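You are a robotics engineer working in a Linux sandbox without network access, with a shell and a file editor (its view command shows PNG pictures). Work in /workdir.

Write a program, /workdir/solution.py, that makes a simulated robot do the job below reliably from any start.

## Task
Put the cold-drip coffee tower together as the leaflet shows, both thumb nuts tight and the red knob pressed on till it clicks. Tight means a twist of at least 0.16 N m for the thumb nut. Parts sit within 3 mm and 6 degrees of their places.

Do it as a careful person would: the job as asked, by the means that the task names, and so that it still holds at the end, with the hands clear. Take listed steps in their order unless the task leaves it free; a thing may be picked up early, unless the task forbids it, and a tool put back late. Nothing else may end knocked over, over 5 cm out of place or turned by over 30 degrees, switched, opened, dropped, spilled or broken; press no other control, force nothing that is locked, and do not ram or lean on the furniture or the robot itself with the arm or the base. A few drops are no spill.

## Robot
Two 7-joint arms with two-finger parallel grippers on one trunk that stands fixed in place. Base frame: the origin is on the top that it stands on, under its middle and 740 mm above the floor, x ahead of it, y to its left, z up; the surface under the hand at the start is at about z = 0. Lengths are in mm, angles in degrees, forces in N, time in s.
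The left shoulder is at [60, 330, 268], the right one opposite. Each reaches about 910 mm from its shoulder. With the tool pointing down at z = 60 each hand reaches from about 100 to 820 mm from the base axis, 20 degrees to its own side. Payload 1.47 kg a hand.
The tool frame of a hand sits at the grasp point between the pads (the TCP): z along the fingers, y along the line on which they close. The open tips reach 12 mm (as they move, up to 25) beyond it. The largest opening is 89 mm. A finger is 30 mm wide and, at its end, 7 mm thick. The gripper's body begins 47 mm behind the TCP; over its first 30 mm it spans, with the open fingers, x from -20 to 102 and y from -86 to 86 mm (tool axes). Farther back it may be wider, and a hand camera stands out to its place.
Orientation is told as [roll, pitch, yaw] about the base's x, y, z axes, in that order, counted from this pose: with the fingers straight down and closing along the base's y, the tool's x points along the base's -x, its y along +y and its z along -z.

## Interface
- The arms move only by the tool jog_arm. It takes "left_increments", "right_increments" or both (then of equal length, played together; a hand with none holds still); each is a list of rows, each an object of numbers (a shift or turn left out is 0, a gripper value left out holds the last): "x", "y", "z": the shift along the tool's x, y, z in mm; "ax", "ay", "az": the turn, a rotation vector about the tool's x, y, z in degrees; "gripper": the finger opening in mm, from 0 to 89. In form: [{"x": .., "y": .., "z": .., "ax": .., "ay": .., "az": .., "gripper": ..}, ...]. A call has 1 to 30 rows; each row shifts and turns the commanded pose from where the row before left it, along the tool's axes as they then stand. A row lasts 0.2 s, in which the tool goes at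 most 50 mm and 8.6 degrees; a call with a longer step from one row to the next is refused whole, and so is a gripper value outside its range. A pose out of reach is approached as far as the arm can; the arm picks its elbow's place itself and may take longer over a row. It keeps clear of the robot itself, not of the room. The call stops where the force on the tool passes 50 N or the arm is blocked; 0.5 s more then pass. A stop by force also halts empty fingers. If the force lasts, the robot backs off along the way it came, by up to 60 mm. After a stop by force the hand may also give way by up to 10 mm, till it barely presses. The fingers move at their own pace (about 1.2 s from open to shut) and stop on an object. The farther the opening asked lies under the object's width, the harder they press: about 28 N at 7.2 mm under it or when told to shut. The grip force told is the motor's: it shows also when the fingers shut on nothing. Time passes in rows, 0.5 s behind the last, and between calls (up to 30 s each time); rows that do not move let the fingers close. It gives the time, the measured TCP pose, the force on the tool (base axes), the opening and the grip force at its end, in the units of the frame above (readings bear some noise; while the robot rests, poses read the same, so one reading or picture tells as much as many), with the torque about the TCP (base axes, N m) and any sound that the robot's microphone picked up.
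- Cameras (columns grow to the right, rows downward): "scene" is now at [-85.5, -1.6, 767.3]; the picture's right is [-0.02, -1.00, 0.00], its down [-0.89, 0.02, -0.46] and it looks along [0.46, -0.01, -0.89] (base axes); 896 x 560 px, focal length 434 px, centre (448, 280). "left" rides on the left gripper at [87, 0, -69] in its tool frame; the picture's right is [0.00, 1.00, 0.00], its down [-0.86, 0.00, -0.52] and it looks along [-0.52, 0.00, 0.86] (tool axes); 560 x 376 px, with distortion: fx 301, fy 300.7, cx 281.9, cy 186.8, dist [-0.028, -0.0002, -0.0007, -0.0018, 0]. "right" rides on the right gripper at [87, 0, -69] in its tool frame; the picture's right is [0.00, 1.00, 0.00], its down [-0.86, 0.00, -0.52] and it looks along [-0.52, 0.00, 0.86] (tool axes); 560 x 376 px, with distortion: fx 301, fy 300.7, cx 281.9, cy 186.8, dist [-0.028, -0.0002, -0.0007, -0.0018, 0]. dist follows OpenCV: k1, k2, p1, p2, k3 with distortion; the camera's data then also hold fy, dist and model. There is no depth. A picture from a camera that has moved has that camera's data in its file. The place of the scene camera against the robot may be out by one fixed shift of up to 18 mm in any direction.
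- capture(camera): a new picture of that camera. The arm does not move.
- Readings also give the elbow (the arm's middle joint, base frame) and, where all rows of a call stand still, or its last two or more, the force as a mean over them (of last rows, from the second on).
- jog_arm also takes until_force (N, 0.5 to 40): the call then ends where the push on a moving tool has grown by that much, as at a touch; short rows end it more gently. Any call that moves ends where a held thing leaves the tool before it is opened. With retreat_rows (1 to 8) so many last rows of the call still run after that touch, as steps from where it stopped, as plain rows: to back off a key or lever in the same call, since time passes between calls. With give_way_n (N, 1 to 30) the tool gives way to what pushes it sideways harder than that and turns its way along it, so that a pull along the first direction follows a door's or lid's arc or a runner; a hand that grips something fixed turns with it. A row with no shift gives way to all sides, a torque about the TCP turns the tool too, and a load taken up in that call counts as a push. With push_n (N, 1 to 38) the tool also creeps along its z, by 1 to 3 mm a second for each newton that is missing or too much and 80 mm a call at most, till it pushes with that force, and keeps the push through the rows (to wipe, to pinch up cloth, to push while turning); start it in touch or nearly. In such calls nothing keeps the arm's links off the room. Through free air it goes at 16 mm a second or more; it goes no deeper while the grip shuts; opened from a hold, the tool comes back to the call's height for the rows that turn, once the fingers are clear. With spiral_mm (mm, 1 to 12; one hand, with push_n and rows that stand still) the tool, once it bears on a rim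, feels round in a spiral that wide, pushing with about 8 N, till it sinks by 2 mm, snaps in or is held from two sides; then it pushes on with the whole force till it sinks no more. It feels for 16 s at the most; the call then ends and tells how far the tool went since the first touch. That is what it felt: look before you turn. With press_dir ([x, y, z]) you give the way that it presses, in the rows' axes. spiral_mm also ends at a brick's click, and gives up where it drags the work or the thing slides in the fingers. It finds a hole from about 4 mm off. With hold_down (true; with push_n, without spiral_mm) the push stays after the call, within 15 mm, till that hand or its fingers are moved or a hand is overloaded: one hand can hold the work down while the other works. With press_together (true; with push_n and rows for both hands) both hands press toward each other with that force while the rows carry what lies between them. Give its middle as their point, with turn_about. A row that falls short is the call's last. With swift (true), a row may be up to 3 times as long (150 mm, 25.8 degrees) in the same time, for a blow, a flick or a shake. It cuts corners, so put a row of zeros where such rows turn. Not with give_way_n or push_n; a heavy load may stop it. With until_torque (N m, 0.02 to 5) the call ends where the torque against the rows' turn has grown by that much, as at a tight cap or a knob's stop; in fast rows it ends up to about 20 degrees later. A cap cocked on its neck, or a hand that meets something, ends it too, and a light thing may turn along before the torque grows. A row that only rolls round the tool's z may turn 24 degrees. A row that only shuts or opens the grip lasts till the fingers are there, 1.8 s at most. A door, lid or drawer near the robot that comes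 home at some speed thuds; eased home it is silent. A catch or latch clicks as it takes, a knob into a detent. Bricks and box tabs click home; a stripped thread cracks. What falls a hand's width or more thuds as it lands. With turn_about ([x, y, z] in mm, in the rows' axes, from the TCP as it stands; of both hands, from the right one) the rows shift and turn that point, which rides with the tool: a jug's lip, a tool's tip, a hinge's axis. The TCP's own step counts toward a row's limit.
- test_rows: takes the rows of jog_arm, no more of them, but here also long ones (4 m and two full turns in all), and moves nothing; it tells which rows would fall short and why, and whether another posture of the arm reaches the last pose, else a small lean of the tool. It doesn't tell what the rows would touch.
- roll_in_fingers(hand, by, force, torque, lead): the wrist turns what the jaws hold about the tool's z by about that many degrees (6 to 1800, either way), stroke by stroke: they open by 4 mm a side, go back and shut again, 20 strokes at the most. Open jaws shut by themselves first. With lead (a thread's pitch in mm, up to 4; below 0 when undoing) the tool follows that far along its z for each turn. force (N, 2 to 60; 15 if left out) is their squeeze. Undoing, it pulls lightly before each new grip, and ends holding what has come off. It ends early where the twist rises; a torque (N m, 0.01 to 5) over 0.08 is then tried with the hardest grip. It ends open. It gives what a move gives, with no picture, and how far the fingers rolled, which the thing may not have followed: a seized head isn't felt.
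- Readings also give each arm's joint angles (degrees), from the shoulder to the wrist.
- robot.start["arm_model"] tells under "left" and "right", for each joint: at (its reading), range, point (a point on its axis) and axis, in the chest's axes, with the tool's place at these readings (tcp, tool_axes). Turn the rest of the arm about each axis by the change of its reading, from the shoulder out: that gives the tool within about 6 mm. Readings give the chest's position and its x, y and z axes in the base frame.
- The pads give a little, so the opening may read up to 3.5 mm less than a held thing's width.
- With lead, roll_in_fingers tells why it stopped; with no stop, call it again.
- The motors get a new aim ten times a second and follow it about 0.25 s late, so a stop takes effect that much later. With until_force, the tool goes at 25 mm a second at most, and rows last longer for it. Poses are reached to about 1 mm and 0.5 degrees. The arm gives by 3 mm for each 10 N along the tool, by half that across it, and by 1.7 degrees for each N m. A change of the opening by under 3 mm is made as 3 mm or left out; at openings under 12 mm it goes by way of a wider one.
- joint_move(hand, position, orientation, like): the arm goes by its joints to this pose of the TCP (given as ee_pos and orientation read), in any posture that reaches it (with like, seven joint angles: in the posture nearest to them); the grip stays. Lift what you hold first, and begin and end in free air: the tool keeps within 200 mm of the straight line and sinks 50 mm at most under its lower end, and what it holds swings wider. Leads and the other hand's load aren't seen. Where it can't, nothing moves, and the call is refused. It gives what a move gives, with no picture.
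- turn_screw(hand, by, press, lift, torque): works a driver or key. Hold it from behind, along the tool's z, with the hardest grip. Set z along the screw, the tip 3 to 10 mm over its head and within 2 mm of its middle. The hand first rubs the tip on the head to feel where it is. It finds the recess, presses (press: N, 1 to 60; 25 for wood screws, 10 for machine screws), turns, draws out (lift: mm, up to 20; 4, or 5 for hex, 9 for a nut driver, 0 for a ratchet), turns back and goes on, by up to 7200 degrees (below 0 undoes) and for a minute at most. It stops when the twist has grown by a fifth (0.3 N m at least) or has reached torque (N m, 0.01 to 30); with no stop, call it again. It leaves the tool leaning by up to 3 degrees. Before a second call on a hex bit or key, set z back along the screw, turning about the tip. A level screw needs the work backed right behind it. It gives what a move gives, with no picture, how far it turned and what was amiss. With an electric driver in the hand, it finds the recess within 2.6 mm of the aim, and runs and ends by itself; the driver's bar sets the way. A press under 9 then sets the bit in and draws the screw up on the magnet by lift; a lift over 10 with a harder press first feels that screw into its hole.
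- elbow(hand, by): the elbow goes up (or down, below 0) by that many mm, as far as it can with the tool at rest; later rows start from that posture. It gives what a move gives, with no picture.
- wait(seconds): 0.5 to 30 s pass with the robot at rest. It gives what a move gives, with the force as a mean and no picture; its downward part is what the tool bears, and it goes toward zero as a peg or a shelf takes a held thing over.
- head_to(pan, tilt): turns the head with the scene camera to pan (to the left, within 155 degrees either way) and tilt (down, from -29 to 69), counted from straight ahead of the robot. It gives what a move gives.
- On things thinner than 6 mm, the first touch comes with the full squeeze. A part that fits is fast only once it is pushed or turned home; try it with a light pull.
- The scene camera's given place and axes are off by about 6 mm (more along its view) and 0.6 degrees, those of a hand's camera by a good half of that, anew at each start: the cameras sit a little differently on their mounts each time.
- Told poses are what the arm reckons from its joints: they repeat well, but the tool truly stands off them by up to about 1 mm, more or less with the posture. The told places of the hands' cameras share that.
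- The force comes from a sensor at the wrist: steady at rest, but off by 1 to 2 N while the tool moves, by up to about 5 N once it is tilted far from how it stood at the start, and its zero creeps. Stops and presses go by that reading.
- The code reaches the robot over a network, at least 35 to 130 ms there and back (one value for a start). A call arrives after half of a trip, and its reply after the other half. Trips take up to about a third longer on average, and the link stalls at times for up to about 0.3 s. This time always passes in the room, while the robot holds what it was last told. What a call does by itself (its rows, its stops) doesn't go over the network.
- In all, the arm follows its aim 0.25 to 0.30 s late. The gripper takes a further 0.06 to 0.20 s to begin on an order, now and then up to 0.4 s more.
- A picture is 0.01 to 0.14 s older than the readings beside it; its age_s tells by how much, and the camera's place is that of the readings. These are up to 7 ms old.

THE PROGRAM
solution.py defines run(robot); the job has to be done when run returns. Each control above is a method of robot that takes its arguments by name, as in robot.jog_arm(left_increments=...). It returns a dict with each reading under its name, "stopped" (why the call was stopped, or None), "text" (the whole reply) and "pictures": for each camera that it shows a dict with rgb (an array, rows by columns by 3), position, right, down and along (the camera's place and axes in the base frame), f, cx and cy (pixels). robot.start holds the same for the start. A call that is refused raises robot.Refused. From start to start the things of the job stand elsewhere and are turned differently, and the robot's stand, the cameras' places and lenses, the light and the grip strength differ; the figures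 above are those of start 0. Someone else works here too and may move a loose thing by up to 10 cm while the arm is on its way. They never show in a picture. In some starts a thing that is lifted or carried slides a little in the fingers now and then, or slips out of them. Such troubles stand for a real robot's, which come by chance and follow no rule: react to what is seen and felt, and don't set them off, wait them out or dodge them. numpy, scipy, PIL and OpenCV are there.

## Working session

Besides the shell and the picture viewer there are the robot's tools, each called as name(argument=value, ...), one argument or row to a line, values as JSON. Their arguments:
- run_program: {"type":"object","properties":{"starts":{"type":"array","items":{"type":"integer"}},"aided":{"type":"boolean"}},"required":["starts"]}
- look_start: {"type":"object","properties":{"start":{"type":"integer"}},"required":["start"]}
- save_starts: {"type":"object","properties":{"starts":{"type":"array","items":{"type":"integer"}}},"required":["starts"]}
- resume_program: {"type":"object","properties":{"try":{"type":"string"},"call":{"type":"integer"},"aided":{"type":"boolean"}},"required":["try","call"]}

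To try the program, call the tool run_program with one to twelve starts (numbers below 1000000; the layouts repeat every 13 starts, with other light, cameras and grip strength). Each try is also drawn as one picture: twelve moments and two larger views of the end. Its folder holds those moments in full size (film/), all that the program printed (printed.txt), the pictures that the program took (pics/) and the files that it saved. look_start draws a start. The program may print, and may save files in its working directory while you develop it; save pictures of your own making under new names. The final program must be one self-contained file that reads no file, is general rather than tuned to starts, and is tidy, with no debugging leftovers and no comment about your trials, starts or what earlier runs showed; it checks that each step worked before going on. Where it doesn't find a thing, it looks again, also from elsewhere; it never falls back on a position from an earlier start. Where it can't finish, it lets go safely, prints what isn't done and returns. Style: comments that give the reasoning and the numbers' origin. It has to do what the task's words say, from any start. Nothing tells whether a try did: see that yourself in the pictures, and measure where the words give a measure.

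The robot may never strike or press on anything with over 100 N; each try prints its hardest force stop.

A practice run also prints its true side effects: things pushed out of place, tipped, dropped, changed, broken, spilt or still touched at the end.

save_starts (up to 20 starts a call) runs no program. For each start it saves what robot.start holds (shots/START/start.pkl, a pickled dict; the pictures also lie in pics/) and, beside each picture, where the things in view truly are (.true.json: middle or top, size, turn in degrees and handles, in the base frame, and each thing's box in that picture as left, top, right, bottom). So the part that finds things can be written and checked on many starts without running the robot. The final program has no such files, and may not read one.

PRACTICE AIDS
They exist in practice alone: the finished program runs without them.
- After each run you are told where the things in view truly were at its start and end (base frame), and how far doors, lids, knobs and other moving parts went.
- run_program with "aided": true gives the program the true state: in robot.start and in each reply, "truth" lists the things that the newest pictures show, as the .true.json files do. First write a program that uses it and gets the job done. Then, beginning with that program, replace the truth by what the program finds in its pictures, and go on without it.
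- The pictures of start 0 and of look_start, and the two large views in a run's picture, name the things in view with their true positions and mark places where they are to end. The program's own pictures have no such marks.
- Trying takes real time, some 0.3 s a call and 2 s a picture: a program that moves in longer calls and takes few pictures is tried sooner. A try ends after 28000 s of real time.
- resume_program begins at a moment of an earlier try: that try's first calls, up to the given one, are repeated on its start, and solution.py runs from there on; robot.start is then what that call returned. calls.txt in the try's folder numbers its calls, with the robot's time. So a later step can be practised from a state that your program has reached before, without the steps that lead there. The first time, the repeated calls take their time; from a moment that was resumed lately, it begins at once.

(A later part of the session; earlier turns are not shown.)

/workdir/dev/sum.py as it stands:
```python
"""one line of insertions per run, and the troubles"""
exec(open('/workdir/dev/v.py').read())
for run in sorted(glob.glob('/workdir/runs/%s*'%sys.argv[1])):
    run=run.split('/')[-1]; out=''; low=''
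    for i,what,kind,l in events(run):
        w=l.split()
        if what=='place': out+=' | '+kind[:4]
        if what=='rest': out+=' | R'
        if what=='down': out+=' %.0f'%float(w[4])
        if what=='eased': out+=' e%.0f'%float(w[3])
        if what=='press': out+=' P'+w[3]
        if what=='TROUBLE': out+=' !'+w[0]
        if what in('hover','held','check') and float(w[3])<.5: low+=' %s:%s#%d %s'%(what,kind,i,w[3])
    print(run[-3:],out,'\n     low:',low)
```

run_program(
  starts=[284,285,286,287,288,289,290,291,292,293,294,295],
  aided=false,
)

```text
start 284: the program ran to its end; ended at 1399 s after 720 calls; force stops 0; side effects: none; picture: runs/030_start284/film.png
truly, at the start (base frame, mm): tower base middle [338.0, 185.0, 109.0], turned -10.0 degrees; drip funnel middle [133.0, 83.0, 9.0], turned 35.0 degrees; walnut shelf middle [462.0, 403.0, 5.0], turned 174.0 degrees; grounds cylinder middle [195.0, 274.0, 29.0], turned -172.0 degrees; stemmed filter middle [373.0, 302.0, 36.0], turned 96.0 degrees; spreader dish middle [57.0, 173.0, 8.0], turned -71.0 degrees; beech shelf middle [225.0, -14.0, 5.0], turned -97.0 degrees; water tank middle [125.0, -157.0, 39.0], turned 83.0 degrees; drip valve middle [387.0, -66.0, 60.0], turned -99.0 degrees; tank lid middle [209.0, -148.0, 8.0], turned -4.0 degrees; thumb nut middle [313.0, 30.0, 9.0], turned -103.0 degrees; thumb nut middle [353.0, -158.0, 9.0], turned -19.0 degrees; valve knob middle [397.0, -121.0, 8.0], turned 153.0 degrees; leaflet middle [652.0, 15.0, 133.0], turned -100.0 degrees; draining holder middle [393.0, -26.0, 16.0], turned -99.0 degrees
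truly, at the end (base frame, mm): tower base middle [337.0, 184.0, 109.0], turned -10.0 degrees; glass carafe middle [338.0, 184.0, 47.0], turned 9.0 degrees; drip funnel middle [338.0, 184.0, 80.0], turned 65.0 degrees; walnut shelf middle [338.0, 184.0, 123.0], turned 170.0 degrees; grounds cylinder middle [339.0, 183.0, 127.0], turned 9.0 degrees; stemmed filter middle [340.0, 183.0, 138.0], turned 76.0 degrees; spreader dish middle [340.0, 183.0, 158.0], turned -11.0 degrees; beech shelf middle [337.0, 184.0, 201.0], turned 170.0 degrees; water tank middle [337.0, 184.0, 225.0], turned 133.0 degrees; drip valve middle [337.0, 185.0, 232.0], turned -79.0 degrees; tank lid middle [337.0, 185.0, 265.0], turned 6.0 degrees; thumb nut middle [395.0, 173.0, 215.0], turned -114.0 degrees; thumb nut middle [280.0, 194.0, 215.0], turned 3.0 degrees; valve knob middle [337.0, 185.0, 284.0], turned 139.0 degrees
At the nut: the fingers didn't close on the nut.
The tower is built, both nuts are tight and the knob has clicked.

start 285: the program ran to its end; ended at 1350 s after 714 calls; force stops 0; side effects: none; picture: runs/030_start285/film.png
truly, at the start (base frame, mm): tower base middle [310.0, 3.0, 109.0], turned 152.0 degrees; glass carafe middle [143.0, 216.0, 31.0], turned 101.0 degrees; drip funnel middle [239.0, -221.0, 9.0], turned 37.0 degrees; walnut shelf middle [467.0, 147.0, 5.0], turned 91.0 degrees; grounds cylinder middle [353.0, 301.0, 29.0], turned -95.0 degrees; stemmed filter middle [240.0, 201.0, 36.0], turned 149.0 degrees; spreader dish middle [330.0, 206.0, 8.0], turned -160.0 degrees; beech shelf middle [319.0, -185.0, 5.0], turned -90.0 degrees; water tank middle [157.0, 37.0, 39.0], turned 80.0 degrees; drip valve middle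 [450.0, -252.0, 60.0], turned -71.0 degrees; tank lid middle [131.0, -67.0, 8.0], turned 48.0 degrees; thumb nut middle [458.0, -16.0, 9.0], turned 82.0 degrees; thumb nut middle [481.0, 33.0, 9.0], turned -140.0 degrees; valve knob middle [191.0, -300.0, 8.0], turned -88.0 degrees; draining holder middle [437.0, -214.0, 16.0], turned -71.0 degrees; leaflet middle [630.0, 30.0, 133.0], turned -95.0 degrees
truly, at the end (base frame, mm): tower base middle [311.0, 4.0, 109.0], turned 152.0 degrees; glass carafe middle [311.0, 5.0, 47.0], turned -21.0 degrees; drip funnel middle [311.0, 5.0, 80.0], turned 127.0 degrees; walnut shelf middle [311.0, 4.0, 123.0], turned 152.0 degrees; grounds cylinder middle [311.0, 4.0, 127.0], turned -134.0 degrees; stemmed filter middle [312.0, 3.0, 138.0], turned 139.0 degrees; spreader dish middle [312.0, 4.0, 158.0], turned 170.0 degrees; beech shelf middle [311.0, 4.0, 201.0], turned -28.0 degrees; water tank middle [311.0, 4.0, 225.0], turned 80.0 degrees; drip valve middle [311.0, 4.0, 232.0], turned -31.0 degrees; tank lid middle [311.0, 4.0, 265.0], turned 77.0 degrees; thumb nut middle [362.0, -23.0, 215.0], turned 52.0 degrees; thumb nut middle [259.0, 31.0, 215.0], turned 119.0 degrees; valve knob middle [311.0, 4.0, 284.0], turned -18.0 degrees
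The tower is built, both nuts are tight and the knob has clicked.

start 286: the program ran to its end; ended at 1296 s after 661 calls; force stops 0; side effects: none; picture: runs/030_start286/film.png
truly, at the start (base frame, mm): tower base middle [350.0, 20.0, 109.0], turned -1.0 degrees; glass carafe middle [299.0, 352.0, 31.0], turned 104.0 degrees; drip funnel middle [331.0, -119.0, 9.0], turned -163.0 degrees; walnut shelf middle [419.0, 277.0, 5.0], turned -105.0 degrees; grounds cylinder middle [365.0, 130.0, 29.0], turned -6.0 degrees; stemmed filter middle [88.0, 128.0, 36.0], turned -76.0 degrees; spreader dish middle [197.0, -19.0, 8.0], turned -46.0 degrees; beech shelf middle [294.0, -271.0, 5.0], turned -128.0 degrees; water tank middle [200.0, -283.0, 39.0], turned -125.0 degrees; drip valve middle [416.0, -207.0, 60.0], turned -115.0 degrees; tank lid middle [171.0, -132.0, 8.0], turned 64.0 degrees; thumb nut middle [152.0, 199.0, 9.0], turned 23.0 degrees; thumb nut middle [527.0, -265.0, 9.0], turned -122.0 degrees; valve knob middle [275.0, 144.0, 8.0], turned -122.0 degrees; draining holder middle [433.0, -171.0, 16.0], turned -115.0 degrees; leaflet middle [655.0, 76.0, 133.0], turned -100.0 degrees
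truly, at the end (base frame, mm): tower base middle [350.0, 19.0, 109.0], turned -1.0 degrees; glass carafe middle [351.0, 19.0, 47.0], turned 128.0 degrees; drip funnel middle [351.0, 19.0, 80.0], turned -173.0 degrees; walnut shelf middle [350.0, 19.0, 123.0], turned 179.0 degrees; grounds cylinder middle [350.0, 18.0, 127.0], turned -16.0 degrees; stemmed filter middle [351.0, 18.0, 138.0], turned -45.0 degrees; spreader dish middle [351.0, 18.0, 158.0], turned -46.0 degrees; beech shelf middle [350.0, 19.0, 201.0], turned 179.0 degrees; water tank middle [350.0, 20.0, 225.0], turned -96.0 degrees; drip valve middle [350.0, 20.0, 232.0], turned -85.0 degrees; tank lid middle [350.0, 20.0, 265.0], turned -27.0 degrees; thumb nut middle [292.0, 20.0, 215.0], turned 4.0 degrees; thumb nut middle [408.0, 18.0, 215.0], turned -103.0 degrees; valve knob middle [350.0, 20.0, 284.0], turned -131.0 degrees
The tower is built, both nuts are tight and the knob has clicked.

start 287: the program ran to its end; ended at 1359 s after 711 calls; force stops 0; side effects: none; picture: runs/030_start287/film.png
truly, at the start (base frame, mm): tower base middle [331.0, -3.0, 109.0], turned -89.0 degrees; glass carafe middle [375.0, 135.0, 31.0], turned -95.0 degrees; drip funnel middle [470.0, 74.0, 9.0], turned 78.0 degrees; walnut shelf middle [300.0, 274.0, 5.0], turned 107.0 degrees; grounds cylinder middle [462.0, 240.0, 29.0], turned -66.0 degrees; spreader dish middle [213.0, 51.0, 8.0], turned 176.0 degrees; beech shelf middle [312.0, -369.0, 5.0], turned -144.0 degrees; water tank middle [473.0, -104.0, 39.0], turned -95.0 degrees; drip valve middle [386.0, -242.0, 60.0], turned -88.0 degrees; tank lid middle [165.0, -120.0, 8.0], turned 94.0 degrees; thumb nut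 middle [90.0, 225.0, 9.0], turned 78.0 degrees; thumb nut middle [218.0, 126.0, 9.0], turned 28.0 degrees; valve knob middle [58.0, -201.0, 8.0], turned 75.0 degrees; draining holder middle [385.0, -202.0, 16.0], turned -88.0 degrees; leaflet middle [659.0, 17.0, 133.0], turned -79.0 degrees
truly, at the end (base frame, mm): tower base middle [332.0, -3.0, 109.0], turned -89.0 degrees; glass carafe middle [333.0, -2.0, 47.0], turned -91.0 degrees; drip funnel middle [332.0, -2.0, 80.0], turned 98.0 degrees; walnut shelf middle [332.0, -3.0, 123.0], turned 91.0 degrees; grounds cylinder middle [333.0, -4.0, 127.0], turned -106.0 degrees; spreader dish middle [333.0, -3.0, 158.0], turned 157.0 degrees; beech shelf middle [332.0, -3.0, 201.0], turned -89.0 degrees; water tank middle [333.0, -2.0, 225.0], turned -75.0 degrees; drip valve middle [333.0, -2.0, 232.0], turned -58.0 degrees; tank lid middle [333.0, -2.0, 265.0], turned 84.0 degrees; thumb nut middle [331.0, 55.0, 215.0], turned 50.0 degrees; thumb nut middle [333.0, -61.0, 215.0], turned -15.0 degrees; valve knob middle [333.0, -2.0, 284.0], turned 63.0 degrees
At the walnut: the tower doesn't show where it was.
The tower is built, both nuts are tight and the knob has clicked.

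start 288: the program ran to its end; ended at 1428 s after 739 calls; force stops 0; side effects: none; picture: runs/030_start288/film.png
truly, at the start (base frame, mm): tower base middle [290.0, -49.0, 109.0], turned -78.0 degrees; glass carafe middle [382.0, 110.0, 31.0], turned 47.0 degrees; drip funnel middle [350.0, 250.0, 9.0], turned -114.0 degrees; walnut shelf middle [517.0, 233.0, 5.0], turned 141.0 degrees; grounds cylinder middle [155.0, 163.0, 29.0], turned 25.0 degrees; stemmed filter middle [235.0, 158.0, 36.0], turned -159.0 degrees; spreader dish middle [77.0, -85.0, 8.0], turned 74.0 degrees; beech shelf middle [288.0, -239.0, 5.0], turned -101.0 degrees; water tank middle [239.0, -224.0, 39.0], turned 38.0 degrees; drip valve middle [382.0, -288.0, 60.0], turned -89.0 degrees; tank lid middle [126.0, -209.0, 8.0], turned 131.0 degrees; thumb nut middle [436.0, -104.0, 9.0], turned -25.0 degrees; valve knob middle [428.0, -153.0, 8.0], turned -4.0 degrees; draining holder middle [381.0, -248.0, 16.0], turned -89.0 degrees; leaflet middle [619.0, -144.0, 133.0], turned -85.0 degrees
truly, at the end (base frame, mm): tower base middle [290.0, -49.0, 109.0], turned -77.0 degrees; glass carafe middle [290.0, -49.0, 47.0], turned 67.0 degrees; drip funnel middle [290.0, -49.0, 80.0], turned -104.0 degrees; walnut shelf middle [290.0, -49.0, 123.0], turned 102.0 degrees; grounds cylinder middle [290.0, -49.0, 127.0], turned 24.0 degrees; stemmed filter middle [290.0, -49.0, 138.0], turned 180.0 degrees; spreader dish middle [290.0, -50.0, 158.0], turned 54.0 degrees; beech shelf middle [290.0, -49.0, 201.0], turned -77.0 degrees; water tank middle [289.0, -50.0, 225.0], turned 28.0 degrees; drip valve middle [289.0, -50.0, 232.0], turned -49.0 degrees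; tank lid middle [290.0, -50.0, 265.0], turned 131.0 degrees; thumb nut middle [302.0, -106.0, 215.0], turned -35.0 degrees; thumb nut middle [277.0, 7.0, 215.0], turned 8.0 degrees; valve knob middle [289.0, -50.0, 284.0], turned 17.0 degrees
At the walnut: the walnut slipped out of the fingers.
The tower is built, both nuts are tight and the knob has clicked.

start 289: the program ran to its end; ended at 1205 s after 625 calls; force stops 0; side effects: none; picture: runs/030_start289/film.png
truly, at the start (base frame, mm): tower base middle [500.0, 71.0, 109.0], turned 55.0 degrees; glass carafe middle [317.0, 186.0, 31.0], turned -153.0 degrees; drip funnel middle [625.0, -135.0, 9.0], turned 82.0 degrees; walnut shelf middle [265.0, -24.0, 5.0], turned -3.0 degrees; grounds cylinder middle [151.0, 60.0, 29.0], turned -113.0 degrees; stemmed filter middle [278.0, -247.0, 36.0], turned 18.0 degrees; spreader dish middle [257.0, 96.0, 8.0], turned 149.0 degrees; beech shelf middle [492.0, -144.0, 5.0], turned -161.0 degrees; water tank middle [777.0, 20.0, 39.0], turned 75.0 degrees; drip valve middle [714.0, 137.0, 60.0], turned -5.0 degrees; tank lid middle [715.0, -79.0, 8.0], turned 116.0 degrees; thumb nut middle [631.0, 6.0, 9.0], turned -94.0 degrees; thumb nut middle [294.0, -113.0, 9.0], turned -120.0 degrees; valve knob middle [618.0, -78.0, 8.0], turned 83.0 degrees; leaflet middle [431.0, 357.0, 133.0], turned -3.0 degrees; draining holder middle [675.0, 140.0, 16.0], turned -5.0 degrees
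truly, at the end (base frame, mm): tower base middle [500.0, 71.0, 109.0], turned 55.0 degrees; glass carafe middle [500.0, 71.0, 47.0], turned -103.0 degrees; drip funnel middle [501.0, 72.0, 80.0], turned 52.0 degrees; walnut shelf middle [500.0, 71.0, 123.0], turned 55.0 degrees; grounds cylinder middle [501.0, 72.0, 127.0], turned -152.0 degrees; spreader dish middle [502.0, 72.0, 158.0], turned 119.0 degrees; beech shelf middle [500.0, 71.0, 201.0], turned -125.0 degrees; water tank middle [501.0, 70.0, 225.0], turned 65.0 degrees; drip valve middle [501.0, 70.0, 232.0], turned -15.0 degrees; tank lid middle [501.0, 70.0, 265.0], turned 136.0 degrees; thumb nut middle [467.0, 23.0, 215.0], turned -115.0 degrees; thumb nut middle [533.0, 119.0, 215.0], turned -100.0 degrees; valve knob middle [501.0, 70.0, 284.0], turned 103.0 degrees
The tower is built, both nuts are tight and the knob has clicked.

start 290: the program ran to its end; ended at 1402 s after 752 calls; force stops 0; side effects: none; picture: runs/030_start290/film.png
truly, at the start (base frame, mm): tower base middle [220.0, 86.0, 109.0], turned -6.0 degrees; glass carafe middle [299.0, 416.0, 31.0], turned -19.0 degrees; drip funnel middle [385.0, 87.0, 9.0], turned -88.0 degrees; walnut shelf middle [247.0, 260.0, 5.0], turned -86.0 degrees; grounds cylinder middle [248.0, -28.0, 29.0], turned -25.0 degrees; stemmed filter middle [406.0, 279.0, 36.0], turned -65.0 degrees; spreader dish middle [39.0, -117.0, 8.0], turned 175.0 degrees; beech shelf middle [194.0, -142.0, 5.0], turned -173.0 degrees; water tank middle [227.0, -116.0, 49.0], turned 71.0 degrees; drip valve middle [334.0, -170.0, 60.0], turned -90.0 degrees; tank lid middle [248.0, -238.0, 8.0], turned -175.0 degrees; thumb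 nut middle [402.0, -71.0, 9.0], turned 7.0 degrees; thumb nut middle [165.0, 252.0, 9.0], turned -124.0 degrees; valve knob middle [161.0, -23.0, 8.0], turned -106.0 degrees; leaflet middle [602.0, -50.0, 133.0], turned -82.0 degrees; draining holder middle [333.0, -130.0, 16.0], turned -90.0 degrees
truly, at the end (base frame, mm): tower base middle [220.0, 85.0, 109.0], turned -6.0 degrees; glass carafe middle [220.0, 84.0, 47.0], turned -79.0 degrees; drip funnel middle [220.0, 84.0, 80.0], turned -88.0 degrees; walnut shelf middle [220.0, 85.0, 123.0], turned -5.0 degrees; grounds cylinder middle [220.0, 85.0, 127.0], turned -15.0 degrees; stemmed filter middle [220.0, 85.0, 138.0], turned -105.0 degrees; spreader dish middle [221.0, 85.0, 158.0], turned 142.0 degrees; beech shelf middle [220.0, 85.0, 201.0], turned 174.0 degrees; water tank middle [220.0, 86.0, 225.0], turned 81.0 degrees; drip valve middle [220.0, 86.0, 232.0], turned -50.0 degrees; tank lid middle [220.0, 85.0, 265.0], turned -136.0 degrees; thumb nut middle [278.0, 80.0, 215.0], turned 11.0 degrees; thumb nut middle [162.0, 91.0, 215.0], turned 166.0 degrees; valve knob middle [220.0, 86.0, 284.0], turned -155.0 degrees
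The tower is built, both nuts are tight and the knob has clicked.

start 291: the program ran to its end; ended at 1365 s after 700 calls; force stops 0; side effects: none; picture: runs/030_start291/film.png
truly, at the start (base frame, mm): tower base middle [340.0, 189.0, 109.0], turned -88.0 degrees; drip funnel middle [225.0, 271.0, 9.0], turned 179.0 degrees; walnut shelf middle [464.0, 215.0, 5.0], turned 104.0 degrees; grounds cylinder middle [489.0, 489.0, 29.0], turned -30.0 degrees; stemmed filter middle [370.0, 462.0, 36.0], turned -168.0 degrees; spreader dish middle [288.0, 372.0, 8.0], turned -132.0 degrees; beech shelf middle [287.0, -55.0, 5.0], turned -78.0 degrees; water tank middle [364.0, 364.0, 39.0], turned -112.0 degrees; drip valve middle [388.0, -30.0, 60.0], turned -92.0 degrees; tank lid middle [134.0, -65.0, 8.0], turned -25.0 degrees; thumb nut middle [459.0, 97.0, 9.0], turned 6.0 degrees; thumb nut middle [147.0, 233.0, 9.0], turned -125.0 degrees; valve knob middle [57.0, 129.0, 8.0], turned -98.0 degrees; draining holder middle [389.0, 10.0, 16.0], turned -92.0 degrees; leaflet middle [659.0, 146.0, 133.0], turned -82.0 degrees
truly, at the end (base frame, mm): tower base middle [339.0, 190.0, 109.0], turned -89.0 degrees; glass carafe middle [340.0, 190.0, 47.0], turned -152.0 degrees; drip funnel middle [339.0, 190.0, 80.0], turned 98.0 degrees; walnut shelf middle [340.0, 190.0, 123.0], turned 91.0 degrees; grounds cylinder middle [340.0, 189.0, 127.0], turned -91.0 degrees; stemmed filter middle [341.0, 188.0, 138.0], turned 142.0 degrees; spreader dish middle [341.0, 188.0, 158.0], turned 177.0 degrees; beech shelf middle [339.0, 190.0, 201.0], turned -89.0 degrees; water tank middle [339.0, 190.0, 225.0], turned -152.0 degrees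; drip valve middle [339.0, 190.0, 232.0], turned -72.0 degrees; tank lid middle [339.0, 191.0, 265.0], turned 24.0 degrees; thumb nut middle [340.0, 132.0, 215.0], turned -2.0 degrees; thumb nut middle [338.0, 248.0, 215.0], turned -148.0 degrees; valve knob middle [339.0, 190.0, 284.0], turned -59.0 degrees
The tower is built, both nuts are tight and the knob has clicked.

start 292: the program ran to its end; ended at 1226 s after 660 calls; force stops 0; side effects: none; picture: runs/030_start292/film.png
truly, at the start (base frame, mm): tower base middle [324.0, -57.0, 109.0], turned -90.0 degrees; glass carafe middle [148.0, 113.0, 31.0], turned 1.0 degrees; drip funnel middle [179.0, -4.0, 9.0], turned 138.0 degrees; walnut shelf middle [463.0, 201.0, 5.0], turned -104.0 degrees; grounds cylinder middle [427.0, 65.0, 29.0], turned -97.0 degrees; stemmed filter middle [295.0, 274.0, 36.0], turned -32.0 degrees; spreader dish middle [478.0, -41.0, 8.0], turned 97.0 degrees; beech shelf middle [302.0, -237.0, 5.0], turned -88.0 degrees; water tank middle [461.0, -186.0, 39.0], turned 159.0 degrees; drip valve middle [380.0, -271.0, 60.0], turned -89.0 degrees; tank lid middle [190.0, -352.0, 8.0], turned -164.0 degrees; thumb nut middle [347.0, -361.0, 9.0], turned -74.0 degrees; thumb nut middle [180.0, -227.0, 9.0], turned 125.0 degrees; valve knob middle [57.0, -76.0, 8.0], turned -73.0 degrees; draining holder middle [380.0, -231.0, 16.0], turned -89.0 degrees; leaflet middle [645.0, -101.0, 133.0], turned -83.0 degrees
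truly, at the end (base frame, mm): tower base middle [324.0, -57.0, 109.0], turned -90.0 degrees; glass carafe middle [325.0, -57.0, 47.0], turned 11.0 degrees; drip funnel middle [325.0, -57.0, 80.0], turned 128.0 degrees; walnut shelf middle [324.0, -57.0, 123.0], turned -90.0 degrees; grounds cylinder middle [324.0, -58.0, 127.0], turned -117.0 degrees; stemmed filter middle [324.0, -58.0, 138.0], turned -82.0 degrees; spreader dish middle [324.0, -58.0, 158.0], turned 97.0 degrees; beech shelf middle [324.0, -57.0, 201.0], turned -90.0 degrees; water tank middle [325.0, -56.0, 225.0], turned -171.0 degrees; drip valve middle [325.0, -56.0, 232.0], turned -49.0 degrees; tank lid middle [325.0, -57.0, 265.0], turned -94.0 degrees; thumb nut middle [324.0, 1.0, 215.0], turned -30.0 degrees; thumb nut middle [324.0, -115.0, 215.0], turned 100.0 degrees; valve knob middle [325.0, -56.0, 284.0], turned -103.0 degrees
The tower is built, both nuts are tight and the knob has clicked.

start 293: the program ran to its end; ended at 1363 s after 712 calls; force stops 0; side effects: none; picture: runs/030_start293/film.png
truly, at the start (base frame, mm): tower base middle [325.0, 50.0, 109.0], turned -90.0 degrees; glass carafe middle [412.0, 215.0, 31.0], turned -36.0 degrees; drip funnel middle [376.0, 380.0, 9.0], turned 98.0 degrees; walnut shelf middle [295.0, 249.0, 5.0], turned -90.0 degrees; grounds cylinder middle [216.0, 259.0, 29.0], turned 172.0 degrees; stemmed filter middle [453.0, 351.0, 36.0], turned 80.0 degrees; spreader dish middle [67.0, 80.0, 8.0], turned 32.0 degrees; beech shelf middle [210.0, -237.0, 5.0], turned -34.0 degrees; water tank middle [174.0, 100.0, 39.0], turned 136.0 degrees; drip valve middle [368.0, -178.0, 60.0], turned -95.0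 degrees; tank lid middle [458.0, 20.0, 8.0], turned -92.0 degrees; thumb nut middle [197.0, 10.0, 9.0], turned 165.0 degrees; thumb nut middle [244.0, -75.0, 9.0], turned 31.0 degrees; draining holder middle [372.0, -138.0, 16.0], turned -95.0 degrees; leaflet middle [637.0, 37.0, 133.0], turned -97.0 degrees
truly, at the end (base frame, mm): tower base middle [325.0, 50.0, 109.0], turned -90.0 degrees; glass carafe middle [325.0, 49.0, 47.0], turned -75.0 degrees; drip funnel middle [326.0, 49.0, 80.0], turned 28.0 degrees; walnut shelf middle [324.0, 50.0, 123.0], turned -90.0 degrees; grounds cylinder middle [324.0, 49.0, 127.0], turned 111.0 degrees; stemmed filter middle [324.0, 49.0, 138.0], turned 30.0 degrees; spreader dish middle [325.0, 48.0, 158.0], turned 52.0 degrees; beech shelf middle [326.0, 50.0, 201.0], turned 90.0 degrees; water tank middle [326.0, 50.0, 225.0], turned 106.0 degrees; drip valve middle [325.0, 50.0, 232.0], turned -63.0 degrees; tank lid middle [325.0, 49.0, 265.0], turned -71.0 degrees; thumb nut middle [325.0, 108.0, 215.0], turned 140.0 degrees; thumb nut middle [325.0, -8.0, 215.0], turned 38.0 degrees; valve knob middle [325.0, 50.0, 284.0], turned -95.0 degrees
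At the beech: the fingers didn't close on the beech.
At the valve: the valve slipped out of the fingers.
The tower is built, both nuts are tight and the knob has clicked.

start 294: the program ran to its end; ended at 1378 s after 735 calls; force stops 0; side effects: none; picture: runs/030_start294/film.png
truly, at the start (base frame, mm): tower base middle [317.0, 15.0, 109.0], turned -91.0 degrees; glass carafe middle [452.0, 232.0, 31.0], turned 10.0 degrees; drip funnel middle [209.0, 115.0, 9.0], turned -105.0 degrees; walnut shelf middle [200.0, 277.0, 5.0], turned -89.0 degrees; grounds cylinder middle [462.0, 16.0, 29.0], turned -2.0 degrees; stemmed filter middle [352.0, 183.0, 36.0], turned -5.0 degrees; spreader dish middle [133.0, 15.0, 8.0], turned 138.0 degrees; beech shelf middle [287.0, -189.0, 5.0], turned 104.0 degrees; water tank middle [457.0, -287.0, 39.0], turned -118.0 degrees; drip valve middle [391.0, -209.0, 60.0], turned -91.0 degrees; tank lid middle [145.0, -73.0, 8.0], turned 5.0 degrees; thumb nut middle [140.0, 101.0, 9.0], turned -16.0 degrees; thumb nut middle [43.0, 161.0, 9.0], turned 80.0 degrees; valve knob middle [452.0, 114.0, 8.0], turned 11.0 degrees; leaflet middle [638.0, 45.0, 133.0], turned -95.0 degrees; draining holder middle [392.0, -169.0, 16.0], turned -91.0 degrees
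truly, at the end (base frame, mm): tower base middle [318.0, 16.0, 109.0], turned -91.0 degrees; glass carafe middle [318.0, 15.0, 47.0], turned -40.0 degrees; drip funnel middle [318.0, 15.0, 80.0], turned -115.0 degrees; walnut shelf middle [318.0, 16.0, 123.0], turned -91.0 degrees; grounds cylinder middle [318.0, 16.0, 127.0], turned -13.0 degrees; spreader dish middle [318.0, 16.0, 158.0], turned 148.0 degrees; beech shelf middle [318.0, 15.0, 201.0], turned 89.0 degrees; water tank middle [318.0, 15.0, 225.0], turned -76.0 degrees; drip valve middle [319.0, 15.0, 232.0], turned -55.0 degrees; tank lid middle [319.0, 15.0, 265.0], turned 35.0 degrees; thumb nut middle [316.0, -42.0, 215.0], turned -42.0 degrees; thumb nut middle [319.0, 74.0, 215.0], turned 16.0 degrees; valve knob middle [319.0, 15.0, 284.0], turned -13.0 degrees
At the nut: the nut slipped out of the fingers.
The tower is built, both nuts are tight and the knob has clicked.

start 295: the program ran to its end; ended at 1279 s after 681 calls; force stops 0; side effects: none; picture: runs/030_start295/film.png
truly, at the start (base frame, mm): tower base middle [290.0, 0.0, 109.0], turned -75.0 degrees; glass carafe middle [443.0, 50.0, 31.0], turned 20.0 degrees; drip funnel middle [115.0, -44.0, 9.0], turned 168.0 degrees; walnut shelf middle [315.0, 269.0, 5.0], turned 77.0 degrees; grounds cylinder middle [440.0, 208.0, 29.0], turned -143.0 degrees; stemmed filter middle [220.0, 242.0, 36.0], turned -150.0 degrees; spreader dish middle [124.0, 68.0, 8.0], turned -1.0 degrees; beech shelf middle [271.0, -192.0, 5.0], turned -105.0 degrees; water tank middle [121.0, -200.0, 39.0], turned 113.0 degrees; drip valve middle [433.0, -235.0, 60.0], turned -81.0 degrees; tank lid middle [105.0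, -147.0, 8.0], turned -138.0 degrees; thumb nut middle [351.0, -323.0, 9.0], turned -159.0 degrees; thumb nut middle [117.0, 122.0, 9.0], turned 9.0 degrees; valve knob middle [397.0, -49.0, 8.0], turned 158.0 degrees; draining holder middle [427.0, -195.0, 16.0], turned -81.0 degrees; leaflet middle [639.0, 82.0, 133.0], turned -95.0 degrees
truly, at the end (base frame, mm): tower base middle [289.0, 1.0, 109.0], turned -76.0 degrees; glass carafe middle [289.0, 1.0, 47.0], turned 49.0 degrees; drip funnel middle [289.0, 2.0, 80.0], turned 117.0 degrees; walnut shelf middle [289.0, 0.0, 123.0], turned 104.0 degrees; grounds cylinder middle [289.0, 0.0, 127.0], turned 177.0 degrees; spreader dish middle [289.0, -1.0, 158.0], turned -22.0 degrees; beech shelf middle [289.0, 0.0, 201.0], turned -76.0 degrees; water tank middle [290.0, 1.0, 225.0], turned 102.0 degrees; drip valve middle [290.0, 0.0, 232.0], turned -32.0 degrees; tank lid middle [290.0, 0.0, 265.0], turned -158.0 degrees; thumb nut middle [275.0, 57.0, 215.0], turned -115.0 degrees; thumb nut middle [302.0, -56.0, 215.0], turned 0.0 degrees; valve knob middle [290.0, 0.0, 284.0], turned 179.0 degrees
The tower is built, both nuts are tight and the knob has clicked.
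```

```bash
cd /workdir && python3 dev/sum.py 030 2>&1 | cut -c1-260 | head -90
```

```text
284  | R 1 | cara 4 e-0 | funn -1 | waln 1 | R 0 | cyli -0 | filt -0 | dish -0 | beec 1 | nut 1 !913 | nut 1 | tank 1 | valv 0 | lid 0 | knob -0 P18 
     low:  held:carafe#26 0.49
285  | R -0 | cara 4 e-0 | R -1 | funn -0 | waln 1 | cyli 27 e-1 | filt -0 | dish 0 | beec 1 | nut 1 | nut 4 e-1 | tank 0 | valv -0 | lid -0 | R -0 | knob -0 P18 
     low: 
286  | cara 0 | funn -1 | waln 5 1 | cyli 26 e-1 | R -0 | filt -0 | dish 0 | beec 1 | nut 4 e-0 | nut 0 | tank 0 | valv -0 | lid 0 | knob -0 P18 P28 
     low:  held:knob#107 0.46
287  | cara -0 | funn -0 | waln 1 !362 | cyli -0 | filt -0 | dish -0 | beec 1 | nut 1 | R -0 | nut 1 | tank -0 | valv -0 | lid -0 | R 0 | knob -0 P18 
     low: 
288  | cara -0 | funn -0 !321 | waln 77 77 1 | cyli 28 e-0 | filt -0 | dish -0 | R 0 | beec 1 | nut 1 | nut 0 | tank 0 | valv 1 | R -1 | lid 0 | knob -0 P18 
     low:  held:knob#119 0.49
289  | cara 0 | funn -1 | waln 1 | cyli 26 e-1 | R -0 | filt -0 | dish 0 | beec 1 | nut 1 | nut 0 | tank 0 | valv -0 | lid 0 | knob -0 P18 
     low: 
290  | cara -0 | funn -1 | R 1 | waln 1 | cyli -1 | filt -0 | dish -0 | R 0 | beec 1 | nut 1 | R -0 | nut 0 | tank -0 | valv -0 | lid -0 | knob -0 P18 P28 
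     low: 
291  | R 0 | cara -0 | R -1 | funn -0 | waln 1 | cyli -0 | filt -0 | dish -0 | beec 1 | nut 0 | R 0 | nut 0 | tank 0 | valv -0 | lid 0 | knob -0 P18 
     low:  held:carafe#25 0.47 held:dish#63 0.23
292  | cara 0 | funn -1 | waln 1 | cyli -1 | filt -0 | dish -0 | beec 22 22 0 | nut 1 | nut 1 | tank 0 | valv -0 | R 0 | lid -0 | knob -1 P18 
     low: 
293  | cara 0 | funn -1 | waln 1 | cyli 28 e-0 | filt -0 | dish -0 !565 | beec 1 | nut 4 e-0 | nut 1 | tank 1 !1123 | valv 3 e3 3 | lid -0 | knob -1 P18 P28 
     low: 
294  | cara 0 | funn -0 | R 0 | waln 2 1 | cyli -1 | filt 2 | dish -0 | beec 1 | nut 1 !822 | R 0 | nut 4 e1 | tank 0 | valv -0 | lid 0 | knob -0 P18 
     low: 
295  | cara 0 | funn -1 | waln 1 | cyli -1 | R -0 | filt 0 | dish 0 | beec 1 | nut 0 | nut 0 | R 1 | tank 0 | valv -0 | lid 0 | knob -0 P18 P28 
     low: 
```

```bash
cd /workdir && for s in 284 287 288 293 294; do echo == $s; grep -n -B6 -A6 TROUBLE runs/030_start$s/log.txt | grep -v refined | cut -c1-200; done | head -120
```

```text
== 284
170-884 #80 pull 0.00 True 120.07 [0.2 0.2 0.1] -0.17
171-888 #80 pulled [2.8 2.9 0.2] 0.17
172-891 #81 nut 0.66 0.23 [-58.28   0.8  206.12]
173-891 #81 STEP 8 0
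174-891 #81 plan nut right [ 0.  0. 24. 30. 44.] 9.60 True
175-901 #83 hover 0.55 [ 354.89 -156.9    -0.01] -0.00
176:913 #83 TROUBLE the fingers didn't close on the nut []
177-913 #83 STEP 8 1
178-940 #84 base 0.81
179-972 #91 leaflet 0.80 [652.5  15.    0. ] -100.00
== 287
69-329 #39 tower 0.66 [331.47  -3.12   0.01] 90.57
70-335 #40 in hand [1.   0.87 0.12 0.84] [0.   0.01 0.02] [0.01 0.06 0.02]
71-335 #40 tower 0.66 [331.3   -2.77   0.  ] 90.47
72-342 #40   line 2 [-0.36  0.16  0.34] -0.01
73-355 #40 down True 1.36 [331.4  -2.1 142.3] [-0.5  0.   0.8]
74-362 #41 tower 0.25 [331.33  -3.27   0.01] 90.51
75:362 #41 TROUBLE the tower doesn't show where it was []
76-362 #41 STEP 2 1
77-389 #42 base 0.79
78-412 #46   pose 0.87 0.26103336 [331.48  -2.82 123.49] 0.05 False
79-412 #46   pose 0.42 0.058923136 [331.77 -23.63 123.16] 179.50 True
80-412 #46   pose 0.88 0.26832464 [331.49  -2.85 123.49] 0.06 False
81-412 #46   pose 0.88 0.26103336 [331.49  -2.82 123.49] 0.06 False
== 288
61-289 #35 tower 0.71 [289.7  -50.02   0.12] 101.85
62-289 #35 check 0.80 [-0.42 -0.23 70.47] 0.46
63-289 #35 STEP 2 0
64-289 #35 plan walnut left [  0.    0.   58.  320.1  78. ] 9.45 True
65-305 #37 hover 0.76 [516.81 233.66   0.05] 140.85
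66-315 #38 held 0.72 [ 0.15 -0.06 23.29] 0.19 58.00
67:321 #38 TROUBLE the walnut slipped out of the fingers []
68-321 #38 STEP 2 1
69-389 #43   pose 0.75 0.2577362 [519.92 236.07   4.78] 0.27 True
70-389 #43   pose 0.75 0.2577362 [519.94 236.06   4.79] 0.26 True
71-389 #43   pose 0.74 0.2577362 [519.89 236.09   4.78] 0.27 True
72-389 #43   pose 0.75 0.19114085 [519.91 236.07   4.78] 0.27 True
73-389 #43   pose 0.75 0.20909092 [519.91 236.08   4.79] 0.29 True
== 293
116-535 #58 down True -0.29 [325.   49.2 180.7] [-0.3 -0.1  0.4]
117-542 #59 tower 0.78 [324.87  50.08  -0.02] 89.92
118-542 #59 check 0.85 [ -1.89   0.8  149.96] 0.42
119-542 #59 STEP 6 0
120-542 #59 plan beech right [-15.    20.    58.   326.77  78.  ] 8.20 True
121-552 #61 hover 0.95 [ 210.36 -236.63    0.31] 146.34
122:565 #61 TROUBLE the fingers didn't close on the beech []
123-565 #61 STEP 6 1
124-591 #62 base 0.75
125-622 #69 leaflet 0.80 [637.5  37.5   0. ] -98.00
--
210-1097 #97 tower 0.72 [324.95  50.     0.01] 89.89
211-1097 #97 check 0.71 [  0.32  -0.91 186.04] 0.21
212-1097 #97 STEP 10 0
213-1097 #97 plan valve right [ 0.  0.  8. 30. 28.] 9.58 True
214-1106 #99 hover 0.79 [ 368.63 -177.44    5.99] -0.00
215-1118 #100 held 0.65 [ -1.24  -0.16 112.46] 0.06 8.10
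216:1123 #100 TROUBLE the valve slipped out of the fingers []
217-1123 #100 STEP 10 1
218-1164 #104   pose 0.65 0.46732298 [ 367.81 -178.23   60.59] 0.15 True
219-1164 #104   pose 0.23 0.19143248 [ 367.86 -178.32   59.34] 178.45 True
220-1164 #104   pose 0.18 0.29292482 [ 367.7  -178.11   85.53] 0.01 True
221-1164 #104   pose 0.22 0.30636984 [ 367.74 -178.21   85.55] 179.98 True
222-1164 #104   pose 0.10 -0.4676253 [ 361.99 -177.69   61.57] 90.74 False
== 294
164-787 #77 pulled [1.3 3.6 0. ] 0.27
165-791 #78 nut 0.40 0.17 [-58.72   0.15 206.13]
166-791 #78 STEP 8 0
167-791 #78 plan nut left [-15.   0.  24. 290.  44.] 8.50 True
168-808 #80 hover 0.69 [ 43.1  160.98  -0.02] -0.00
169-817 #81 held 0.78 [ 0.82  0.05 31.53] -14.98 24.00
170:822 #81 TROUBLE the nut slipped out of the fingers []
171-822 #81 STEP 8 1
172-904 #85   pose 0.40 0.60152507 [ 49.64 151.12  13.1 ] 56.10 True
173-904 #85   pose 0.57 0.59884536 [ 47.94 151.88  10.19] 66.05 True
174-904 #85   pose 0.51 0.64681923 [ 48.81 151.39  12.94] 24.20 True
175-904 #85   pose 0.59 0.4775218 [ 46.39 153.95   8.05] 136.62 False
176-904 #85   pose 0.40 0.38936004 [ 47.31 152.87   8.73] 106.65 False
```

```bash
cd /workdir && cat tmp/w.py | head -20; python3 tmp/w.py 030_start284 898 918 | cut -c1-330; echo; python3 tmp/w.py 030_start293 550 570 | cut -c1-330; grep -n "found nut\|refined nut\|found beech\|refined beech\|hover" runs/030_start284/log.txt | tail -12; grep -n "beech\|hover" runs/030_start293/log.txt | sed -n 1,30p
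```

```text
import re,sys
run,a,b=sys.argv[1],int(sys.argv[2]),int(sys.argv[3])
import glob
for n,l in enumerate(open(glob.glob(f'/workdir/runs/{run}*/wire.txt')[0]),1):
    if not a<=n<=b: continue
    h='right' if 'right' in l.split('->')[0] else 'left'
    g=lambda k:(re.search(h+'_'+k+r': (\[[^\]]*\]|\S+)',l) or [0,''])[1]
    head=re.sub(r"'position'.*|'press_dir': \[[^\]]*\]|_increments|[{}']",'',l.split('->')[0])[:48]
    print(n,head,(re.search(r't: (\S+)',l) or [0,''])[1],g('ee_pos'),g('orientation'),g('grip_width'),g('force'),(re.search(r'stopped.{0,70}',l) or [''])[0][20:],(re.search(r'heard.*',l) or [''])[0])

550 jog_arm until_force: 8.0, right: 30  1070.5 [168.2, 78.6, 404.0] [-0.2, 0.2, -100.1] 54.9 [-0.6, -0.3, -1.4]  
551 jog_arm until_force: 8.0, right: 2  1071.5 [168.3, 78.5, 408.9] [-0.2, 0.2, -100.1] 54.9 [-0.6, -0.1, -1.2]  
552 jog_arm until_force: 8.0, right: 2  1072.6 [169.2, 80.9, 406.3] [0.4, -0.2, -100.0] 54.9 [-0.6, -0.4, -1.3]  
553 joint_move hand: right,  1073.8 [327.0, 49.7, 315.5] [-0.1, 0.3, -130.0] 54.9 [-0.3, -0.2, -1.0]  
554 wait seconds: 0.5  1074.8 [208.5, 506.2, 540.2] [0.0, 0.1, -130.0] 34.5 [-0.5, 0.3, 0.4]  
555 capture camera: right        
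556 jog_arm right: 2  1077.8 [326.1, 50.9, 314.9] [-0.1, 0.3, -129.9] 54.9 [-0.3, -0.2, -1.3]  
557 jog_arm until_force: 4.0, right: 7  1079.9 [325.6, 50.5, 289.2] [-0.1, 0.3, -129.9] 54.9 [-0.3, 0.0, -1.1]  
558 wait seconds: 0.5  1080.9 [208.4, 506.2, 540.2] [0.0, 0.1, -130.0] 34.5 [-0.6, 0.2, 0.5]  
559 capture camera: right        
560 jog_arm until_force: 12, right: 4  1084.9 [325.4, 50.5, 284.1] [-0.1, 0.3, -129.9] 54.9 [-0.5, 0.0, -1.3]  
561 jog_arm until_force: 20, right: 4  1086.3 [325.4, 49.5, 283.3] [-0.1, 0.3, -129.9] 54.9 [-0.7, 0.0, -1.2]  
562 jog_arm until_force: 7, right: 22  1091.0 [325.6, 50.1, 260.5] [-0.1, 0.3, -129.9] 54.9 [-0.8, -0.1, 0.3] ight hand): the force on the tool changed by as much as w 
563 jog_arm right: 1  1092.0 [325.6, 50.1, 260.4] [-0.1, 0.3, -129.9] 67.5 [-0.7, -0.2, -0.2]  
564 jog_arm right: 4  1093.5 [325.4, 49.6, 290.7] [-0.1, 0.3, -129.9] 67.5 [-0.6, -0.2, -0.2]  
565 wait seconds: 0.5  1094.5 [208.4, 506.2, 540.2] [0.0, 0.1, -130.0] 34.5 [-0.5, 0.1, 0.5]  
566 capture camera: right        
567 jog_arm right: 1  1095.5 [325.7, 49.3, 290.0] [-0.1, 0.3, -129.9] 67.5 [-0.4, -0.2, -0.2]  
568 jog_arm right: 4  1096.9 [325.6, 49.0, 325.8] [-0.1, 0.3, -129.9] 67.5 [-0.5, -0.1, -0.1]  
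569 joint_move hand: right,  1101.8 [369.0, -176.8, 281.0] [-0.1, 0.0, -149.9] 67.5 [-0.5, -0.3, -0.5]  
570 jog_arm right: 4  1104.0 [368.5, -177.9, 230.6] [-0.1, 0.0, -149.9] 67.5 [-0.6, -0.1, -0.1]  
109:567 #57 hover 0.86 [372.59 301.62   0.04] -0.00
123:627 #63 hover 0.69 [ 56.85 173.    -0.1 ] 0.00
137:690 #69 hover 0.94 [225.46 -13.92   0.46] 83.31
150:745 #75 hover 0.75 [313.31  29.57  -0.03] 0.00
175:901 #83 hover 0.55 [ 354.89 -156.9    -0.01] -0.00
186:972 #91 found nut 0.86 [ 270.  -212.5    0. ] 0.00
187:972 #91 refined nut 0.66 [ 269.46 -213.15    0.08] 0.00
189:1002 #93 hover 0.62 [ 269.9  -211.88    0.09] 0.00
214:1176 #101 hover 0.70 [ 124.73 -157.47   -0.14] -0.00
228:1230 #107 hover 0.79 [387.4  -65.56   6.03] 0.00
242:1288 #113 hover 0.88 [ 209.4  -148.1    -0.24] -0.00
256:1343 #119 hover 0.94 [ 397.22 -120.95    0.03] 0.00
11:124 #23 found beech 0.88 [ 210.  -237.5    0. ] 146.00
25:124 #23 refined beech 0.66 [ 210.69 -237.02    0.15] 146.77
38:158 #25 hover 0.63 [412.91 215.68   0.12] 0.00
51:245 #31 hover 0.79 [376.92 380.4   -0.03] 0.00
65:306 #37 hover 0.93 [295.62 249.43  -0.04] 90.21
78:367 #43 hover 0.61 [215.5  258.81  -0.45] -0.00
93:434 #49 hover 0.86 [453.38 351.79   0.18] 0.00
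107:497 #55 hover 0.82 [66.27 79.81 -0.19] -0.00
120:542 #59 plan beech right [-15.    20.    58.   326.77  78.  ] 8.20 True
121:552 #61 hover 0.95 [ 210.36 -236.63    0.31] 146.34
122:565 #61 TROUBLE the fingers didn't close on the beech []
134:622 #69 found beech 0.86 [ 217.5 -305.     0. ] 146.00
135:622 #69 refined beech 0.66 [ 216.98 -305.15    0.08] 146.42
136:622 #69 plan beech right [-15.    20.    58.   326.42  78.  ] 8.38 True
137:640 #71 hover 0.92 [ 216.53 -305.02    0.25] 146.36
150:703 #77 hover 0.58 [244.87 -74.55   0.02] 0.00
175:874 #85 hover 0.78 [197.36   9.83  -0.06] 0.00
200:1043 #93 hover 0.64 [173.87  99.33  -0.1 ] -0.00
214:1106 #99 hover 0.79 [ 368.63 -177.44    5.99] -0.00
246:1187 #106 hover 0.77 [ 368.26 -178.24    6.91] 91.74
263:1248 #113 hover 0.97 [457.26  20.31  -0.26] -0.00
277:1300 #119 hover 0.99 [93.17 14.08 -0.08] 0.00
```

```bash
cd /workdir && grep -h "pull" runs/030_start*/log.txt | cut -c1-120 | awk '{print}' | head -70
```

```text
884 #80 pull 0.00 True 120.07 [0.2 0.2 0.1] -0.17
888 #80 pulled [2.8 2.9 0.2] 0.17
1154 #98 pull 0.07 True 136.94 [-0.3  0.   0.9] -0.07
1157 #98 pulled [-1.1  2.6  1. ] 0.26
858 #80 pull -0.04 True 116.58 [-0.4  0.2 -0.1] -0.19
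861 #80 pulled [-0.7  0.1  0. ] 0.13
1015 #88 pull -0.04 True 135.04 [-0.6 -0.6 -0.2] -0.20
1018 #88 pulled [-1.4 -2.9  0.9] 0.25
838 #77 pull -0.01 True 136.05 [-0.6 -0.2  0. ] -0.17
842 #77 pulled [ 2.7 -1.7  0.1] 0.19
1006 #85 pull 0.07 True 137.36 [ 0.9 -0.1  0.7] -0.14
1009 #85 pulled [1.5 1.4 0.3] 0.31
866 #84 pull -0.03 True 136.93 [ 0.3 -0.8  0.4] -0.18
869 #84 pulled [1.3 1.4 0.4] 0.25
1085 #96 pull -0.01 True 135.73 [0.5 0.  0.4] -0.14
1088 #96 pulled [ 0.2 -0.6  0.5] 0.15
958 #85 pull -0.05 True 122.68 [0.3 0.5 0.2] -0.17
962 #85 pulled [-0.3 -0.1  0.1] 0.13
1124 #93 pull 0.01 True 121.38 [0.4 0.4 0. ] -0.17
1127 #93 pulled [-0.4 -0.4  0.1] 0.09
801 #75 pull 0.01 True 121.09 [-0.5  0.8  0.3] -0.05
805 #75 pulled [0.1 1.9 0.2] 0.19
961 #83 pull 0.00 True 122.85 [-0.4  0.  -0.2] -0.17
964 #83 pulled [ 0.4 -0.2 -0.1] 0.18
938 #88 pull -0.02 True 134.26 [ 0.  -0.8  0. ] -0.15
941 #88 pulled [0.3 0.4 0. ] 0.16
1150 #100 pull -0.03 True 133.49 [-0.1  0.5  0.6] -0.16
1154 #100 pulled [0.  0.1 0.2] 0.13
869 #79 pull -0.03 True 134.29 [-1.2  0.5 -0.1] -0.08
873 #79 pulled [-3.7 -3.3  1.1] 0.25
1100 #91 pull -0.02 True 110.63 [-0.5  1.2 -0.4] -0.15
1103 #91 pulled [ 2.   2.4 -0.5] 0.06
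767 #73 pull -0.01 True 114.57 [-0.4  0.4  0.1] -0.17
770 #73 pulled [0.4 0.9 0.1] 0.03
921 #81 pull -0.04 True 116.31 [0.3 0.7 0.6] -0.14
924 #81 pulled [0.2 0.6 0.4] 0.22
850 #82 pull -0.03 True 135.97 [ 0.2 -0.3  0.3] -0.16
853 #82 pulled [-1.5  2.   0.1] 0.27
1012 #90 pull 0.07 True 131.11 [-0.6 -0.1 -0.3] -0.15
1015 #90 pulled [-2.1 -0.8  0.1] 0.16
784 #77 pull -0.05 True 134.96 [0.6 1.  0. ] -0.18
787 #77 pulled [1.3 3.6 0. ] 0.27
1124 #96 pull 0.05 True 130.62 [-0.3  0.7  0.3] -0.19
1127 #96 pulled [-2.  -0.5  0.7] 0.08
814 #76 pull 0.02 True 135.04 [-0.1 -0.2  0.9] -0.04
817 #76 pulled [ 0.4 -0.8  0.2] 0.25
971 #84 pull 0.09 True 137.23 [0.  1.1 0.5] -0.05
974 #84 pulled [0.3 0.2 0.1] 0.24
```

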